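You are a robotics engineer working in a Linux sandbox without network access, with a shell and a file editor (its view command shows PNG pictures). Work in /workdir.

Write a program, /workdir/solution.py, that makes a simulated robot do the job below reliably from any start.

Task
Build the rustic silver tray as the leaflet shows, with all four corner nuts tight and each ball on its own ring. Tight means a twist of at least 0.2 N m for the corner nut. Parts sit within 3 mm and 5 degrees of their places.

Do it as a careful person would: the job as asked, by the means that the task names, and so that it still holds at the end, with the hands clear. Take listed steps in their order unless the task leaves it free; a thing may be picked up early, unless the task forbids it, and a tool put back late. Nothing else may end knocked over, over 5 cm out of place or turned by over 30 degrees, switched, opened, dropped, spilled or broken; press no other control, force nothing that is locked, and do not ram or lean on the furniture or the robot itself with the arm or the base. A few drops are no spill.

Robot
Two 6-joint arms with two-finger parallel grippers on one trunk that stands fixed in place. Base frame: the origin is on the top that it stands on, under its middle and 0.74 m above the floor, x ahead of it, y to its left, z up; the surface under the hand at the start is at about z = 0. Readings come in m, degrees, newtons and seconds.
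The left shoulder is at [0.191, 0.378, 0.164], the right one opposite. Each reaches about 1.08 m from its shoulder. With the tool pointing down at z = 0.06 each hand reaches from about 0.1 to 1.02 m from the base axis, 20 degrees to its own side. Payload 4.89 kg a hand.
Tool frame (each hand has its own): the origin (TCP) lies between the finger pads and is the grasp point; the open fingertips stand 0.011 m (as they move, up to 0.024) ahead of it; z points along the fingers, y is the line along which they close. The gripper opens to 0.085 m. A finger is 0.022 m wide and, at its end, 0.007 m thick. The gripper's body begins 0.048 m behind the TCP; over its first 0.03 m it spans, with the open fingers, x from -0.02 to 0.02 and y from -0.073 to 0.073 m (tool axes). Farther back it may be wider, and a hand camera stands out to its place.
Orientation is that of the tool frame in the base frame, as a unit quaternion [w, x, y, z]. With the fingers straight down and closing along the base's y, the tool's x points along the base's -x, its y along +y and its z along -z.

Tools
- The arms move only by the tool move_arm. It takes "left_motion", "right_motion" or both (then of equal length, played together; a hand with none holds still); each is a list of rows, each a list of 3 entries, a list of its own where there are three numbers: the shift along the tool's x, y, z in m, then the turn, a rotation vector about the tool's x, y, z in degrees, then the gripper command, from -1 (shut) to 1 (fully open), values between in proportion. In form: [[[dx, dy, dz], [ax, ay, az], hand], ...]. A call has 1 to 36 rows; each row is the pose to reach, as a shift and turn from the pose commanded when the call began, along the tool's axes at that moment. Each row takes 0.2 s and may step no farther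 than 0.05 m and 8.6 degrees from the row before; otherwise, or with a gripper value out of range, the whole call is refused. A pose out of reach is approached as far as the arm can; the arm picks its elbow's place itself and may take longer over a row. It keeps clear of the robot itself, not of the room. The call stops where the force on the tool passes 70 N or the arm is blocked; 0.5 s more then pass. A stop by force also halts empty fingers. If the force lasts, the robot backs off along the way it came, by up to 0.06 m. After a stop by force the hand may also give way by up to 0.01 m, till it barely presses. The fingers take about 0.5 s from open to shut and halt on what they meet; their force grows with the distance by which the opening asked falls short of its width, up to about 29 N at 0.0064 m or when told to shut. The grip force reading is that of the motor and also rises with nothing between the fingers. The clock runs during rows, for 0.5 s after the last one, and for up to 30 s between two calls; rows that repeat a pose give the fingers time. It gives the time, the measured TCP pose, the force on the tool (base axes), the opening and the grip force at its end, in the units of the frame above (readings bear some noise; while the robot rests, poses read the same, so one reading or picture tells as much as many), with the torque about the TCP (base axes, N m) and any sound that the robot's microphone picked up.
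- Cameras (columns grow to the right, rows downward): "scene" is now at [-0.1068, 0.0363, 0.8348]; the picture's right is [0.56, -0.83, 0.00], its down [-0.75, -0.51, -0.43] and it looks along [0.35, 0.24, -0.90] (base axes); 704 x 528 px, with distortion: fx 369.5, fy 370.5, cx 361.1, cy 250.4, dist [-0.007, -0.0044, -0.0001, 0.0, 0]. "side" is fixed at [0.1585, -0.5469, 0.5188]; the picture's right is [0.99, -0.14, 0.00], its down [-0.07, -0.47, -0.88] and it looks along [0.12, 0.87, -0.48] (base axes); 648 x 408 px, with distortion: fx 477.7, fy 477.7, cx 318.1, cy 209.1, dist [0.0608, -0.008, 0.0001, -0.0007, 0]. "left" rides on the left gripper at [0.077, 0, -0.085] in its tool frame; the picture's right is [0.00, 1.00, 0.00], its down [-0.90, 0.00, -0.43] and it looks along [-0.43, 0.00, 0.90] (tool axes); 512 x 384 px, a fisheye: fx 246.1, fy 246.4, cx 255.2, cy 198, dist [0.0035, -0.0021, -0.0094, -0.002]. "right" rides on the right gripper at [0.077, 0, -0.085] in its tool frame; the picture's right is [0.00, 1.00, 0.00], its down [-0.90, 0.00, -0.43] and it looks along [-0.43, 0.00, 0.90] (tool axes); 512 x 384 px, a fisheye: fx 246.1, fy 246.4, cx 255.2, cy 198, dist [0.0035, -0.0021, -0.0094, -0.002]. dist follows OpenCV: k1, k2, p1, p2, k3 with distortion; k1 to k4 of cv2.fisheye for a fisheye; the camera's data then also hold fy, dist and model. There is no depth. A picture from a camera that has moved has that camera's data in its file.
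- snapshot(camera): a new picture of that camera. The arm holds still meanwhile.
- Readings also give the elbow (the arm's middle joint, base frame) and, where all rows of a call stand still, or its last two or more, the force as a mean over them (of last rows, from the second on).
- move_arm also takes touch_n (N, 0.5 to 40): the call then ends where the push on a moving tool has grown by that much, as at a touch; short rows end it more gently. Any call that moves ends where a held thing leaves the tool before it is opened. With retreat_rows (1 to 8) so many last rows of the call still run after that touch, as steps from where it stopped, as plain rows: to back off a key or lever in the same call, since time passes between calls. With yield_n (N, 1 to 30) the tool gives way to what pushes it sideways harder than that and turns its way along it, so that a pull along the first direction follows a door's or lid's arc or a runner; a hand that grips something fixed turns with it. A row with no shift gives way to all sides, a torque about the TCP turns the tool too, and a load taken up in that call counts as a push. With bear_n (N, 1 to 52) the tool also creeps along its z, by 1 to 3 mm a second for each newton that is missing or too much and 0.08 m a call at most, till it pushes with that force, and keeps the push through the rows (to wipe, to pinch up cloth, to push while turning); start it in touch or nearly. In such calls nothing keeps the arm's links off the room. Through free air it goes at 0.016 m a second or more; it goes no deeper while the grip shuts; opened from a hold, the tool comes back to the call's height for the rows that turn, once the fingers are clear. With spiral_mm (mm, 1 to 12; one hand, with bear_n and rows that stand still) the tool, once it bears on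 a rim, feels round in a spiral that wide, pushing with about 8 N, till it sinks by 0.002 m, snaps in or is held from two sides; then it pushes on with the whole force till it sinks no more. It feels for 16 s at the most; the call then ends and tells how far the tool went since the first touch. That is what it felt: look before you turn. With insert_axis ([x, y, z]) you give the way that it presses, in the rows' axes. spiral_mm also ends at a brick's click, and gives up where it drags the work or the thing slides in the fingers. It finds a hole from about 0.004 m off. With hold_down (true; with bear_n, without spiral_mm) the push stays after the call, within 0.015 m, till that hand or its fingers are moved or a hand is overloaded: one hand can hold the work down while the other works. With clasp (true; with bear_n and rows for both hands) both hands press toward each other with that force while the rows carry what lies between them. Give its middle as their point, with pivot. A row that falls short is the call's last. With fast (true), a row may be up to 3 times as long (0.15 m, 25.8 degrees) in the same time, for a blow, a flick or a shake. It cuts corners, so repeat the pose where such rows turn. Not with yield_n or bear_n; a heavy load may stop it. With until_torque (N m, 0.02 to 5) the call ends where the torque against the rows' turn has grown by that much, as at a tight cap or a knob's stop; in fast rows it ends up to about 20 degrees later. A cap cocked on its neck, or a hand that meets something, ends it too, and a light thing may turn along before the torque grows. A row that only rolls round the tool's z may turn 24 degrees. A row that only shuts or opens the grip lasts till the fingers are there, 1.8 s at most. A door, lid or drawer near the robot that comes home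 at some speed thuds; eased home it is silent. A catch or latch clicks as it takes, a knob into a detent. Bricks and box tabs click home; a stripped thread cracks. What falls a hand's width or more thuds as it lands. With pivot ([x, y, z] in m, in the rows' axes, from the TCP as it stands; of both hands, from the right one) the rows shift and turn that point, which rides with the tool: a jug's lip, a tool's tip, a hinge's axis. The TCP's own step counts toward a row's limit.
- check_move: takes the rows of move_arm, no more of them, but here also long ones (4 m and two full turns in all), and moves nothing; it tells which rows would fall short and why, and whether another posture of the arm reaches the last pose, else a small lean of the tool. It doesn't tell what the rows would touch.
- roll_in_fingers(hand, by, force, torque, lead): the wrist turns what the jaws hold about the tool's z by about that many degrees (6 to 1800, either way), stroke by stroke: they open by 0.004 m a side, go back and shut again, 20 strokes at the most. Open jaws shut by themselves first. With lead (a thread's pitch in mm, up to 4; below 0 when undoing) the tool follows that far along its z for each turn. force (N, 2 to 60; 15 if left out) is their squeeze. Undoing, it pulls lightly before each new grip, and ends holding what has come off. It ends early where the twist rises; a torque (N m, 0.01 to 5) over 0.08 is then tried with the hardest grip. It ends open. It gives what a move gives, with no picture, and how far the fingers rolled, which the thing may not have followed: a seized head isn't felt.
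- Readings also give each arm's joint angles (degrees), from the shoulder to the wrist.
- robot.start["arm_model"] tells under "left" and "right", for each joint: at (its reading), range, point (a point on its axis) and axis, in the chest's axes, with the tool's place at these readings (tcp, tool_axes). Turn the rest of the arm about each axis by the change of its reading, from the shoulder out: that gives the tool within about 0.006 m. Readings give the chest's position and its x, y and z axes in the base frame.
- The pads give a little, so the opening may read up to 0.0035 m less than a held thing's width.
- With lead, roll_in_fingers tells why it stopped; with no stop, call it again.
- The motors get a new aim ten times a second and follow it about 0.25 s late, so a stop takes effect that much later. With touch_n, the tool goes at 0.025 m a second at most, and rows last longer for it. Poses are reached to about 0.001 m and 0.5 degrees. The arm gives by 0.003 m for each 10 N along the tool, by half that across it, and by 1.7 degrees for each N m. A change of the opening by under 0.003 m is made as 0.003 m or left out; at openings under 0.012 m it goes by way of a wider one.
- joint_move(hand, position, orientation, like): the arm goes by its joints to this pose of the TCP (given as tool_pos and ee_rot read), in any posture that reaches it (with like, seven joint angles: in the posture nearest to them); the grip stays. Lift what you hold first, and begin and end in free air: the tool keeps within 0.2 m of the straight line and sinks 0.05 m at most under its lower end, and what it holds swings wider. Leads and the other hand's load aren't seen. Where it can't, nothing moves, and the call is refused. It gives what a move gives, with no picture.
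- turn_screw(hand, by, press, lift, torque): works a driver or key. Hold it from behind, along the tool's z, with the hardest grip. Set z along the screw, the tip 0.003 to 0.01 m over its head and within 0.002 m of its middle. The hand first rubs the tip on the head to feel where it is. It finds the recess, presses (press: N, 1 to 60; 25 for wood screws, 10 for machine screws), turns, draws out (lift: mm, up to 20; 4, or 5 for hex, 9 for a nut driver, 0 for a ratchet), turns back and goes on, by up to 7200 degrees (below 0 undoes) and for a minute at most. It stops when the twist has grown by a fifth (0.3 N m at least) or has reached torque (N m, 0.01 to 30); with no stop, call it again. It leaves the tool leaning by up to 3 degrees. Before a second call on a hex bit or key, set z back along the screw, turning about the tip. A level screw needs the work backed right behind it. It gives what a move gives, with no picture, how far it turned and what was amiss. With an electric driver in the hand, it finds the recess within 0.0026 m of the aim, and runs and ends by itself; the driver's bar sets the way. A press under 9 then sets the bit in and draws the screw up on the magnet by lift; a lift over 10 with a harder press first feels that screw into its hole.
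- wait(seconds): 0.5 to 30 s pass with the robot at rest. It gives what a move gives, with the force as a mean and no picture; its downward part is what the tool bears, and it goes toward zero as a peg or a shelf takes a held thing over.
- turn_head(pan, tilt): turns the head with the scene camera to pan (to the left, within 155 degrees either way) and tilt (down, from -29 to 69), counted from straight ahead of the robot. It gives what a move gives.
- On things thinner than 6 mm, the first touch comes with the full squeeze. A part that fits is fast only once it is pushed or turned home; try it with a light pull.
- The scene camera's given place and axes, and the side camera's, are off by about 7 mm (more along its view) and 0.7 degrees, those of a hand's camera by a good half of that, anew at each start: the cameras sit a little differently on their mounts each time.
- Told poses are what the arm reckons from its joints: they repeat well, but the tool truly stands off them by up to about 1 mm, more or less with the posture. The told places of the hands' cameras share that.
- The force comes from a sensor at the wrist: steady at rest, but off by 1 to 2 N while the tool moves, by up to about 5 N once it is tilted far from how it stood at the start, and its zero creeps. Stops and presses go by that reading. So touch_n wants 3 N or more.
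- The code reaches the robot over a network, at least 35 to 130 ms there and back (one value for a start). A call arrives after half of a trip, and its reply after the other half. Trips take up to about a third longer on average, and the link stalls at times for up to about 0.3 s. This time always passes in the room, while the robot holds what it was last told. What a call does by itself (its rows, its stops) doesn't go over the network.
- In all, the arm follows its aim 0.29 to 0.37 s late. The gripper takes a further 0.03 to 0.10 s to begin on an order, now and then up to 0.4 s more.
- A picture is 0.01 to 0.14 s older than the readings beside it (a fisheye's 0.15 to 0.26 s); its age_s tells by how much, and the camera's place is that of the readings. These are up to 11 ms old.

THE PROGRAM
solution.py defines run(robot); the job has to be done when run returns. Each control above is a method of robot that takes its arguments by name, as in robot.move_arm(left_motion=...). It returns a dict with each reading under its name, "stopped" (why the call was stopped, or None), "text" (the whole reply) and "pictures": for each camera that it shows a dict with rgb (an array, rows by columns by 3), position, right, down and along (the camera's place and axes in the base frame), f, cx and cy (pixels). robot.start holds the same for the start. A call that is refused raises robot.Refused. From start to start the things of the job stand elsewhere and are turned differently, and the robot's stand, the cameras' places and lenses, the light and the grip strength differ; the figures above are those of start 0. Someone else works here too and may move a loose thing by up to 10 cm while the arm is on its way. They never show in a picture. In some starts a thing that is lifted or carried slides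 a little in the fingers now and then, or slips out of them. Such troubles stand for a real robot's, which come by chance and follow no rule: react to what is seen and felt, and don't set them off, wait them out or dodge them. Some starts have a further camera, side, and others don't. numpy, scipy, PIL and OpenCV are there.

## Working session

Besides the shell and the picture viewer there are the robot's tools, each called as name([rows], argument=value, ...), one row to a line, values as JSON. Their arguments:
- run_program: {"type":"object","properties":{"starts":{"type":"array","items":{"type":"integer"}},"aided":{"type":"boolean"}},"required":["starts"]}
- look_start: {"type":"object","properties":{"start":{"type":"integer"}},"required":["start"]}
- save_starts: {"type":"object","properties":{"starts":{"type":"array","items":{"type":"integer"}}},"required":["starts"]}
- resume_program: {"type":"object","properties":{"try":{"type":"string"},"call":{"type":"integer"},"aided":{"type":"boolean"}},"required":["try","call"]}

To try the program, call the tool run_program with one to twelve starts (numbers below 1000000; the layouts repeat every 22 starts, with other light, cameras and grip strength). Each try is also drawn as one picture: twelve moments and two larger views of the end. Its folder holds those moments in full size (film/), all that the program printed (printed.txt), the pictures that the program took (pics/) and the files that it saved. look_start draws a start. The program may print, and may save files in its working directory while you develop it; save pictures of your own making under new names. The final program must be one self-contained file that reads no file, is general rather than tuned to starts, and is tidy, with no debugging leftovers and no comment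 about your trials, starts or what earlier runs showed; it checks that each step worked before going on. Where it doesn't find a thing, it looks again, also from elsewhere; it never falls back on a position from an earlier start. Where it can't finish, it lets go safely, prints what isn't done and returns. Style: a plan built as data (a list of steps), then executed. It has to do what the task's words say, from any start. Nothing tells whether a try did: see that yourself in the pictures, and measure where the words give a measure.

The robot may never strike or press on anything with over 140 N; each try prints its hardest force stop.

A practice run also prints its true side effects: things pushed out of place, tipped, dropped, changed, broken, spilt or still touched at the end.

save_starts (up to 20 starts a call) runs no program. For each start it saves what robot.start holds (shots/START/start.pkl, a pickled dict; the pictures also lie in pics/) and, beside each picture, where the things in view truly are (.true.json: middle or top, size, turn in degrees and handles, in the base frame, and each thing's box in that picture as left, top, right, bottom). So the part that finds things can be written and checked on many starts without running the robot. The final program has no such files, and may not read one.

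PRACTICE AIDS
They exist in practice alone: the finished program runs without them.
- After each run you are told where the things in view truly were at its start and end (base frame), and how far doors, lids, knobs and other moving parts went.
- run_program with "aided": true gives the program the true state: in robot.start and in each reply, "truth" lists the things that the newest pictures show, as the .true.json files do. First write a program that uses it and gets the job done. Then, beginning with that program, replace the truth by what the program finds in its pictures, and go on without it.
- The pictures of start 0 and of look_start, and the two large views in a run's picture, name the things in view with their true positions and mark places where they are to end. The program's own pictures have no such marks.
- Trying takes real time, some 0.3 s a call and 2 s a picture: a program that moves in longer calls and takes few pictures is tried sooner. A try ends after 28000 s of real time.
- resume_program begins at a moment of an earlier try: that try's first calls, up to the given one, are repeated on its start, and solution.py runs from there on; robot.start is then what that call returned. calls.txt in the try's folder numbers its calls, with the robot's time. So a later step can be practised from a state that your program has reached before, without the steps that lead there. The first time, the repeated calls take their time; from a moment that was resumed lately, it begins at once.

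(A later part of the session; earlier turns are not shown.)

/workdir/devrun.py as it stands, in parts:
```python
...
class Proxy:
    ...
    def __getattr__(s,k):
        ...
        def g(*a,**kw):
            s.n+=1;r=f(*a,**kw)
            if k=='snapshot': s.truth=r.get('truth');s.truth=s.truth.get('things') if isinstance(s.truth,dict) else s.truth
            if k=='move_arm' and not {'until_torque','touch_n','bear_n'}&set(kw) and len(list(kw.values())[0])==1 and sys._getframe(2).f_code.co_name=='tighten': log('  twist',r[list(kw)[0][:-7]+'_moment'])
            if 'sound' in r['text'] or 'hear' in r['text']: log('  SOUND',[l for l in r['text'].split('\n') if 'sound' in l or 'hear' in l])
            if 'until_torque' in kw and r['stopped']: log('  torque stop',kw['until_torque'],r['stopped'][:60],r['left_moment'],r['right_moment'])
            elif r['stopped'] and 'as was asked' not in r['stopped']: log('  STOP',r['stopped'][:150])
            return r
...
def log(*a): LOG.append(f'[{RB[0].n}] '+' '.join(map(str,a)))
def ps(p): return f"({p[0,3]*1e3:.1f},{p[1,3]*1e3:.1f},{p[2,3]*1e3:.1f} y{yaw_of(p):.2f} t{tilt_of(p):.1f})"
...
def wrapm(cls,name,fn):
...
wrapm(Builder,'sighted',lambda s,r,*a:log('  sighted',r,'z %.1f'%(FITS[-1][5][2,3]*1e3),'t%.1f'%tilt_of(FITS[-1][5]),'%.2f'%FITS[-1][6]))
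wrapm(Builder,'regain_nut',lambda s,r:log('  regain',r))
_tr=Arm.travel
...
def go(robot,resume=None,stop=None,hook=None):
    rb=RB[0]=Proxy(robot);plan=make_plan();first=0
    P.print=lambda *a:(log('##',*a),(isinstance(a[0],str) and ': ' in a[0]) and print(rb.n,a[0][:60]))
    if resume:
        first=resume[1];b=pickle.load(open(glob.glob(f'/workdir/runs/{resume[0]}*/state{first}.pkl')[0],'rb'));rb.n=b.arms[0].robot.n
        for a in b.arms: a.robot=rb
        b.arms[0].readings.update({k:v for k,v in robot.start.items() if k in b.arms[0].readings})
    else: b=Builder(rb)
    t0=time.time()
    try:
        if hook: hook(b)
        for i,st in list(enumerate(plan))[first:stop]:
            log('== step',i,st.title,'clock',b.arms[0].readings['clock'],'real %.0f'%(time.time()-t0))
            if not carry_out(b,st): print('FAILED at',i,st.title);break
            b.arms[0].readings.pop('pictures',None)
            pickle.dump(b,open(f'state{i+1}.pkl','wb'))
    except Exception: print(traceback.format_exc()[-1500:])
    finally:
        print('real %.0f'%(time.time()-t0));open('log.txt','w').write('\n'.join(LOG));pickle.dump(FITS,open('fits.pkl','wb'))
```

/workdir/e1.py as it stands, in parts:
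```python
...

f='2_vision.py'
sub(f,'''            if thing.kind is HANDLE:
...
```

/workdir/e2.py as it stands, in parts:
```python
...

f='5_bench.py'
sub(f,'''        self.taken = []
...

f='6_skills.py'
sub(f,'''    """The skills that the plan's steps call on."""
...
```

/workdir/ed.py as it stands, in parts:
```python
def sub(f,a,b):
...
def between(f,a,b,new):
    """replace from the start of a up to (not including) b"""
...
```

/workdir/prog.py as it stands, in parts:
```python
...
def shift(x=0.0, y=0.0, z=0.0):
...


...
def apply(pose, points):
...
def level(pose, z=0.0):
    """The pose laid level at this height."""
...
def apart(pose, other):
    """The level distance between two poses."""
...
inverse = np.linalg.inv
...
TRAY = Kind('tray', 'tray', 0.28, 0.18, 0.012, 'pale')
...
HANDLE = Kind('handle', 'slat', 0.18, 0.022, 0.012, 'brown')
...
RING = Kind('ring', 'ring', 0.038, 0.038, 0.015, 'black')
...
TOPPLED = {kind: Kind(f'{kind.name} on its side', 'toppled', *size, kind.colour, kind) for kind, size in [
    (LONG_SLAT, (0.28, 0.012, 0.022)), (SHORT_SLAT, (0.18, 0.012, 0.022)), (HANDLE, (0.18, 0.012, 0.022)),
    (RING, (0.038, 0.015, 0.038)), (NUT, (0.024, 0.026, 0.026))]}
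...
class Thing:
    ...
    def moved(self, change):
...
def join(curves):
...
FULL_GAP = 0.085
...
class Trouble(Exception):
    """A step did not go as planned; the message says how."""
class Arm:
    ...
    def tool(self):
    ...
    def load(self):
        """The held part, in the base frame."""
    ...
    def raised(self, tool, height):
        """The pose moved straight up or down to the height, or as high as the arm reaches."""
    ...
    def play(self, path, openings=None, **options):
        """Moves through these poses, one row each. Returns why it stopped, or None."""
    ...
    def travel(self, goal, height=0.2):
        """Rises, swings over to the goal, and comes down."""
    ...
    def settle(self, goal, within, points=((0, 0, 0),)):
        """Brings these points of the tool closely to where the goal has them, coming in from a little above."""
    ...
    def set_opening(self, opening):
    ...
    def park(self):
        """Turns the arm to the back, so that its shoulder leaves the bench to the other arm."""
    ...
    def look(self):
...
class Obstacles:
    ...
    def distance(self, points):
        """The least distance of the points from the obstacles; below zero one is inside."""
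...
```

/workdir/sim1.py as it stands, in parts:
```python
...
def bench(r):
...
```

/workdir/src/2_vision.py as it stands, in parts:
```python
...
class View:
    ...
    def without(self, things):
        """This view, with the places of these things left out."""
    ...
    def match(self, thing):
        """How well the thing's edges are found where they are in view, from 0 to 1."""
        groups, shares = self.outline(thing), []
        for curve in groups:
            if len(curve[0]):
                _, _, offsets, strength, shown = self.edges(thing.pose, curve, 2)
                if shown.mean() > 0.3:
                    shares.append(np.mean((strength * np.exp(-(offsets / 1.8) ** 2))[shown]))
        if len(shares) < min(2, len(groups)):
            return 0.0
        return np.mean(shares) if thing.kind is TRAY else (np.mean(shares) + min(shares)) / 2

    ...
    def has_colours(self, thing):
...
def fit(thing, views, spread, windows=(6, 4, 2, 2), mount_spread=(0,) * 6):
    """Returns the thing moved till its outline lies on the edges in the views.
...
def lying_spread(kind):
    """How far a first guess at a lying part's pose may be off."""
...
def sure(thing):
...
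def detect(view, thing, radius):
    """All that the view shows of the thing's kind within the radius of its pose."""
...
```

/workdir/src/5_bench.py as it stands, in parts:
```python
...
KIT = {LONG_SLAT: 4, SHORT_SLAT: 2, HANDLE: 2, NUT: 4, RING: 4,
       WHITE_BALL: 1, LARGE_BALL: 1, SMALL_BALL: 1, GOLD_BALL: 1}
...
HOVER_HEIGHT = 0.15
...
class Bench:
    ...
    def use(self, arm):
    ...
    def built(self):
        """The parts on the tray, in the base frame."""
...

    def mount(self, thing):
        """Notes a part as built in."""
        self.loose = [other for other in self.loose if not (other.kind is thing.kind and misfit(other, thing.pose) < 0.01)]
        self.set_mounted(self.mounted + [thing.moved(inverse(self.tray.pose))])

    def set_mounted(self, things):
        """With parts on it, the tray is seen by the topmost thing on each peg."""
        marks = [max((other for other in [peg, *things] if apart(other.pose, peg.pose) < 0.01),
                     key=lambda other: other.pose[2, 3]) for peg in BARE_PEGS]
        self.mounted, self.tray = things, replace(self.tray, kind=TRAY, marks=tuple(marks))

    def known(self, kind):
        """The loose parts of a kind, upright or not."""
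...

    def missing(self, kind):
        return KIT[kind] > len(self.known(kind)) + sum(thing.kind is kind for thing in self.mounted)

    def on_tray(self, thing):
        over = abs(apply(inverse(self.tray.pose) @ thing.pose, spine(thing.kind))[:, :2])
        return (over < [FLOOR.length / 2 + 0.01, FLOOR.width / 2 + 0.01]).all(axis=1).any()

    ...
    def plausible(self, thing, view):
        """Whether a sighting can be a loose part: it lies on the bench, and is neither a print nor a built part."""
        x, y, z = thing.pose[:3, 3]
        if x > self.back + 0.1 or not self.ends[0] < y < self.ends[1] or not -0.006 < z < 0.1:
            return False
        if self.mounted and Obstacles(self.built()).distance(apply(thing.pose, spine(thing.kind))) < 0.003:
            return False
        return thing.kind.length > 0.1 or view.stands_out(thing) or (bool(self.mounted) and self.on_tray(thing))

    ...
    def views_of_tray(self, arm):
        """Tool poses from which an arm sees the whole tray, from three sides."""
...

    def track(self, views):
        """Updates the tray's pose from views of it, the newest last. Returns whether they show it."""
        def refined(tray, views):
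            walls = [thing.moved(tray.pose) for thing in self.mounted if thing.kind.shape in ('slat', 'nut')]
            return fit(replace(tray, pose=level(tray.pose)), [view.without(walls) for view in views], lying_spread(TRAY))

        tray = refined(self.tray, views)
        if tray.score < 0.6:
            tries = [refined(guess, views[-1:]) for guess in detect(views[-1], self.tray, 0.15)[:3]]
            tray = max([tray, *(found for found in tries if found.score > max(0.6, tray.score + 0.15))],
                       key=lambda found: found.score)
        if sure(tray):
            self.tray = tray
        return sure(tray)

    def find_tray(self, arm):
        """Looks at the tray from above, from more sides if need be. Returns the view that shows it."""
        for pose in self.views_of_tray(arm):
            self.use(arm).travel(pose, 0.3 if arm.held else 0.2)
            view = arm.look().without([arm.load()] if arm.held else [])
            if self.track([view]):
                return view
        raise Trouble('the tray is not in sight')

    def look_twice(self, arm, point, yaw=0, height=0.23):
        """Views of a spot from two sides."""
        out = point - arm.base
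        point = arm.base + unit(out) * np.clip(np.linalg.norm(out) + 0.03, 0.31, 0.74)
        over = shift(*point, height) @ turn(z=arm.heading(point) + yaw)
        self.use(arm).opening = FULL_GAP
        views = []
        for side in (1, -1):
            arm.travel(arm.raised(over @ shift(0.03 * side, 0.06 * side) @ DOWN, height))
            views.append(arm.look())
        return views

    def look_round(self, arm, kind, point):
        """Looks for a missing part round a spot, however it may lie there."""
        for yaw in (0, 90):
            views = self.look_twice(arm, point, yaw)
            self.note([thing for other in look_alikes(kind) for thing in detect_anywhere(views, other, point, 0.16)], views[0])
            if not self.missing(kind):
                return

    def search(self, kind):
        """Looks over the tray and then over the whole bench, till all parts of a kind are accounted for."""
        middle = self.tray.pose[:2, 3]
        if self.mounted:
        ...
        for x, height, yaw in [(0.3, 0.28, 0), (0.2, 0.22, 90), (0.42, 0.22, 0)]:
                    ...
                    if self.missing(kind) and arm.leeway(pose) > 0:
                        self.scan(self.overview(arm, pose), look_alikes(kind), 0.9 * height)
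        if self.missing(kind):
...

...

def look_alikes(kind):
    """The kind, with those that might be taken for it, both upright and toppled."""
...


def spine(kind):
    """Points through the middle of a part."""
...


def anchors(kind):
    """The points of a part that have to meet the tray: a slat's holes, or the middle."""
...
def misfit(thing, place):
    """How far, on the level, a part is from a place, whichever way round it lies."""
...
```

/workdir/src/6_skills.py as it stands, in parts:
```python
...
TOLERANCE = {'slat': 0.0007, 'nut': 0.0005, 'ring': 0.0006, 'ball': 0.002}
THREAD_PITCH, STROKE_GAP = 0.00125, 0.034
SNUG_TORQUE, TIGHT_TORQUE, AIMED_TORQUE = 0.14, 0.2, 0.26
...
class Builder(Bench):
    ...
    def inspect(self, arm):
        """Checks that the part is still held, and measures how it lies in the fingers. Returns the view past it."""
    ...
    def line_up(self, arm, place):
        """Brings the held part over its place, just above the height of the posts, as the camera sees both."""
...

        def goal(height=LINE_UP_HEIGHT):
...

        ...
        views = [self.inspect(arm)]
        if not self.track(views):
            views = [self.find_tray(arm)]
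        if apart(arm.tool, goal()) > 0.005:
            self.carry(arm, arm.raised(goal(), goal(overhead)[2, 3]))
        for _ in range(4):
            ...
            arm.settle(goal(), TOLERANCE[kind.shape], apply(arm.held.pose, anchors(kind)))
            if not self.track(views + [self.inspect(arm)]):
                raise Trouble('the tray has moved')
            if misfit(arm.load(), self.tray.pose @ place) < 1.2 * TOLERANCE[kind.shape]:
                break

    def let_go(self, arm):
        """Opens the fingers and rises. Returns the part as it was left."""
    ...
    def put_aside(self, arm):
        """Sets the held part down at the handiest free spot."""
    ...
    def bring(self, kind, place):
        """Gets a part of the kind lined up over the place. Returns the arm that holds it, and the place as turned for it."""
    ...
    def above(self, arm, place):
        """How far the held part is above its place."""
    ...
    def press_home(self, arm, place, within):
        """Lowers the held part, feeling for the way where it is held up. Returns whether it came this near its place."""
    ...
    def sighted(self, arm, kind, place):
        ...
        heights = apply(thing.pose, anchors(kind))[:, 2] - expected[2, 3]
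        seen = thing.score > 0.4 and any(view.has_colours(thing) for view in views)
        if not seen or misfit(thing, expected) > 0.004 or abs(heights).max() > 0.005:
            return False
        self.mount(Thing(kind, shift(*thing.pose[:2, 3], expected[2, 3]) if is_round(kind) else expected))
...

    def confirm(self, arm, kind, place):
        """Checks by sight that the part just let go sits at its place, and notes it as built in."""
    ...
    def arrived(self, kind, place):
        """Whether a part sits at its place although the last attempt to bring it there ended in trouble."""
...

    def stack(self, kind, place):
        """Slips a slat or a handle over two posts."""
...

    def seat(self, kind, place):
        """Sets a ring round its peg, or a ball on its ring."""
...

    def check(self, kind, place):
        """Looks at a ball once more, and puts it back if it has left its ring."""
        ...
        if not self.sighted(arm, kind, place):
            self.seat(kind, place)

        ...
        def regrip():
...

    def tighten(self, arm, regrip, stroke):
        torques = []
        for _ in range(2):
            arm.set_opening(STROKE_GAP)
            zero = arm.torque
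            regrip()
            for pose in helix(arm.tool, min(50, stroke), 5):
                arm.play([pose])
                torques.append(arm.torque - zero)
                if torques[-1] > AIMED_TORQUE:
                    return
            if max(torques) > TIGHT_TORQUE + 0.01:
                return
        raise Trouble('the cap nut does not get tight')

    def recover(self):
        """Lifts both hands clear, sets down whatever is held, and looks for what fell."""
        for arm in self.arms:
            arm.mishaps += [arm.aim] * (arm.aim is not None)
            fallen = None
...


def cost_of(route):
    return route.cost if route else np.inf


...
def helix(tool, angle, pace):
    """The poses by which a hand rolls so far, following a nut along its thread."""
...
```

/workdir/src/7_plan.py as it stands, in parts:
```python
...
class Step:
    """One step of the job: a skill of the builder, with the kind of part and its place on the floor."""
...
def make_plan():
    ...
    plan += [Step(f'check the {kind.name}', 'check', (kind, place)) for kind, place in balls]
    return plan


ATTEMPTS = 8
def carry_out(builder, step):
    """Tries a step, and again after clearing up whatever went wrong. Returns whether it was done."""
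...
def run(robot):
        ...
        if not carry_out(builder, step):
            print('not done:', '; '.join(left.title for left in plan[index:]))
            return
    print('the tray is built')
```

View /workdir/v/m1.png

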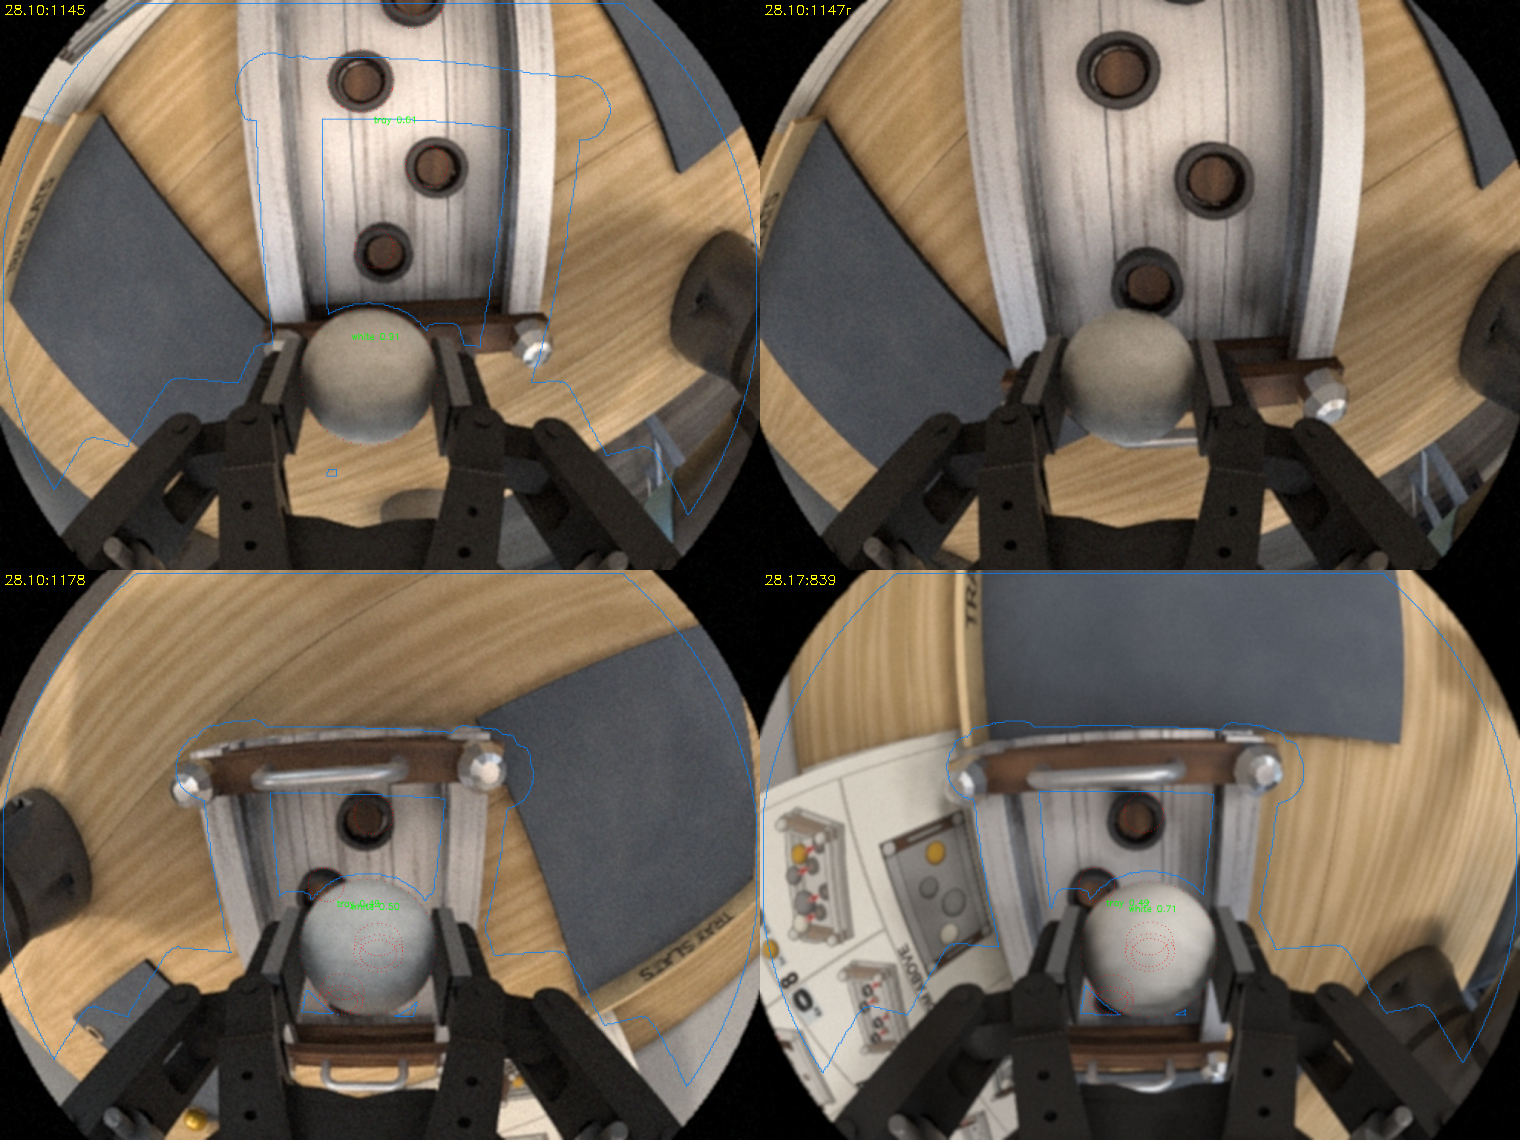

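```bash
cd /workdir && cat > e3.py <<'EOF'
from ed import *
sub('2_vision.py',"if shown.mean() > 0.3:","if shown.mean() > (0.55 if thing.kind is TRAY else 0.3):")
between('5_bench.py',"    def mount(self, thing):","    def set_mounted",'''    def mount(self, thing):
        """Notes a part as built in."""
        self.set_mounted(self.mounted + [thing.moved(inverse(self.tray.pose))])
        self.loose = [other for other in self.loose if self.could_be_loose(other)]

''')
between('5_bench.py',"    def missing(self, kind):","    def on_tray",'''    def wanted(self, kind):
        """How many parts of a kind are still to be built in."""
        return KIT[kind] - sum(thing.kind is kind for thing in self.mounted)

    def missing(self, kind):
        return self.wanted(kind) > len(self.known(kind))

    def could_be_loose(self, thing):
        """Whether any of a thing's kind are left, and its spot is not taken by a built part."""
        taken = self.mounted and Obstacles(self.built()).distance(apply(thing.pose, spine(thing.kind))) < 0.003
        return self.wanted(thing.kind.upright or thing.kind) > 0 and not taken

    def look_alikes(self, kind):
        """The kind, with the loose ones that might be taken for it, both upright and toppled."""
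        kinds = [other for other in KIT
                 if self.wanted(other) and other.colour == kind.colour and (other.length > 0.1) == (kind.length > 0.1)]
        return kinds + [TOPPLED[other] for other in kinds if other in TOPPLED]

''')
between('5_bench.py',"        if x > self.back + 0.1 or not self.ends","        return thing.kind.length > 0.1 or view.stands_out",'''        if not (x < self.back + 0.1 and self.ends[0] < y < self.ends[1] and -0.006 < z < 0.1 and self.could_be_loose(thing)):
            return False
''')
between('5_bench.py',"def look_alikes(kind):","def spine(kind)","")
sub('5_bench.py',"for other in look_alikes(kind) for","for other in self.look_alikes(kind) for")
sub('5_bench.py',"pose), look_alikes(kind), 0.9","pose), self.look_alikes(kind), 0.9")
between('5_bench.py',"    def track(self, views):","    def look_twice",'''    def track(self, views):
        """Refines the tray's pose in these views. Returns whether they show it about where it was."""
        walls = [thing for thing in self.built() if thing.kind.shape in ('slat', 'nut')]
        views = [view.without(walls) for view in views]
        fits = [fit(self.tray, views, lying_spread(TRAY), windows) for windows in ((6, 4, 2, 2), (2, 2, 2))]
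        tray = max(fits, key=lambda found: found.score)
        if not sure(tray) or apart(tray.pose, self.tray.pose) > 0.01:
            return False
        self.tray = replace(tray, pose=level(tray.pose))
        return True

    def find_tray(self, arm):
        """Looks at the tray from above, from more sides if need be. Returns the view that shows it.

        The pegs' pattern repeats itself, so a tray that has moved has to show all four.
        """
        for pose in self.views_of_tray(arm):
            self.use(arm).travel(pose, 0.3 if arm.held else 0.2)
            view = arm.look().without([arm.load()] if arm.held else [])
            if self.track([view]):
                return view
            for tray in detect(view, self.tray, 0.15):
                if all(view.match(mark.moved(tray.pose)) > 0.4 for mark in tray.marks):
                    self.tray = replace(tray, pose=level(tray.pose))
                    return view
        raise Trouble('the tray is not in sight')

''')
sub('6_skills.py',"""            if not self.track(views + [self.inspect(arm)]):
                raise Trouble('the tray has moved')
""","""            self.track(views + [self.inspect(arm)])
""")
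sub('6_skills.py',"""        if not self.track(views):
            views = [self.find_tray(arm)]
        if apart(arm.tool, goal()) > 0.005:
""","""        if not self.track(views):
            views = [self.find_tray(arm)]
        if apart(arm.tool, goal()) > 0.005 or arm.tool[2, 3] > goal(overhead)[2, 3] + 0.02:
""")
sub('6_skills.py',"""        seen = thing.score > 0.4 and any(view.has_colours(thing) for view in views)
        if not seen or misfit(thing, expected) > 0.004 or abs(heights).max() > 0.005:
""","""        seen = thing.score > (0.28 if kind is HANDLE else 0.48) and any(view.has_colours(thing) for view in views)
        if not seen or misfit(thing, expected) > 0.0035 or abs(heights).max() > 0.004:
""")
between('6_skills.py',"    def stack(self, kind, place):","    def check(self",'''    def nest(self, arm, place):
        """Lowers the held ring round its peg, or the held ball on its ring. Returns whether it rests at its place."""
        kind = arm.held.kind
        ready = shift(z=0.012 - self.above(arm, place)) @ arm.tool
        arm.go(ready)
        arm.settle(ready, TOLERANCE[kind.shape], apply(arm.held.pose, anchors(kind)))
        if kind is RING:
            return self.press_home(arm, place, 0.002)
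        return arm.lower(shift(z=-0.022) @ ready) and self.above(arm, place) < 0.007

    def fit_in(self, kind, place):
        """Slips a slat or a handle over two posts, or sets a ring or a ball at its peg."""
        if self.arrived(kind, place):
            return
        arm, place = self.bring(kind, place)
        lower = self.slip_on if kind.shape == 'slat' else self.nest
        if not lower(arm, place):
            arm.go(arm.raised(arm.tool, 0.125))
            self.line_up(arm, place)
            if not lower(arm, place):
                raise Trouble(f'the {kind.name} does not go down to its place')
        self.let_go(arm)
        self.confirm(arm, kind, place)

''')
sub('6_skills.py',"            self.seat(kind, place)","            self.fit_in(kind, place)")
between('6_skills.py',"    def tighten(self","    def recover",'''    def tighten(self, arm, regrip, stroke):
        """Turns on in small steps. A weak grip slips before the aimed torque, and adds a brisk stroke instead."""
        torques = []
        for _ in range(4):
            arm.set_opening(STROKE_GAP)
            zero = arm.torque
            regrip()
            for pose in helix(arm.tool, min(50, stroke), 5):
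                arm.play([pose])
                torques.append(arm.torque - zero)
                if torques[-1] > AIMED_TORQUE:
                    return
            regrip()
            arm.play(helix(arm.tool, stroke, 23), until_torque=1.5 * AIMED_TORQUE)
            if max(torques) > TIGHT_TORQUE:
                return
        raise Trouble('the cap nut does not get tight')

''')
between('6_skills.py',"    def recover(self):","def cost_of",'''    def free_hand(self, arm):
        """Lifts a hand clear and sets down whatever it holds. Returns the part that it has lost, if any."""
        lost = None
        if arm.held and arm.gap < arm.held.kind.width - 0.004:
            lost, arm.held = arm.load(), None
        elif arm.held is None and arm.tool[2, 3] < 0.13:
            arm.set_opening(min(FULL_GAP, max(arm.opening, arm.gap + 0.008)))
        arm.go(arm.raised(arm.tool, max(HOVER_HEIGHT, arm.tool[2, 3])))
        if arm.held:
            self.put_aside(arm)
        return lost

    def recover(self):
        """Frees both hands, and looks for what fell."""
        for arm in self.arms:
            arm.mishaps += [arm.aim] * (arm.aim is not None)
            lost = self.free_hand(arm)
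            if lost:
                kind = lost.kind.upright or lost.kind
                self.look_round(arm, kind, lost.pose[:2, 3])
                if self.missing(kind):
                    self.search(kind)

    def withdraw(self):
        """Takes both hands, empty, away from the bench."""
        for arm in self.arms:
            self.free_hand(arm)
        for arm in self.arms:
            arm.park()


''')
s=open('src/7_plan.py').read()
s=s.replace("'stack'","'fit_in'").replace("'seat'","'fit_in'").replace("""    return plan

""","""    return plan + [Step('take the hands away', 'withdraw')]

""").replace("""            print('not done:', '; '.join(left.title for left in plan[index:]))
""","""            carry_out(builder, plan[-1])
            print('not done:', '; '.join(left.title for left in plan[index:-1] or [step]))
""")
open('src/7_plan.py','w').write(s)
EOF
python3 e3.py && python3 - <<'EOF'
s=open('/workdir/devrun.py').read()
s=s.replace("""    P.print=lambda *a:(log('##',*a),(isinstance(a[0],str) and ': ' in a[0]) and print(rb.n,a[0][:60]))
""","""    said=[]
    def say(*a):
        log('##',*a)
        if ': ' in a[0]:
            print(rb.n,a[0][:70]);said.append(a[0])
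            if said.count(a[0])>=3 and 'slipped' not in a[0]: raise SystemError('repeated trouble')
    P.print=say
""").replace("except Exception: print(traceback","except SystemError as e: print(e)\n    except Exception: print(traceback")
s=s.replace("log('  twist',r[list(kw)[0][:-7]+'_moment'])","log('  twist',round(r[list(kw)[0][:-7]+'_moment'][2]-sys._getframe(2).f_locals['zero'],2))")
s=s.replace("wrapm(Builder,'regain_nut'","wrapm(Bench,'find_tray',lambda s,r,a:log('  find_tray',ps(s.tray.pose),'%.2f'%s.tray.score))\nwrapm(Builder,'nest',lambda s,r,a,p:log('  nest',r,'%.1f'%(s.above(a,p)*1e3)))\nwrapm(Builder,'regain_nut'")
open('/workdir/devrun.py','w').write(s)
EOF
./st.sh "" && python3 -c "import devrun" && cat solution.py; grep -n "level(" src/5_bench.py | head
```

```text
import sys; sys.path.insert(0,"/workdir")
import devrun
def run(robot): devrun.go(robot,)
149:        floor = fit(replace(floor, pose=level(floor.pose)), views, spread, (4, 2, 2), MOUNT_SPREAD)
163:        self.tray = replace(tray, pose=level(tray.pose))
178:                    self.tray = replace(tray, pose=level(tray.pose))
```

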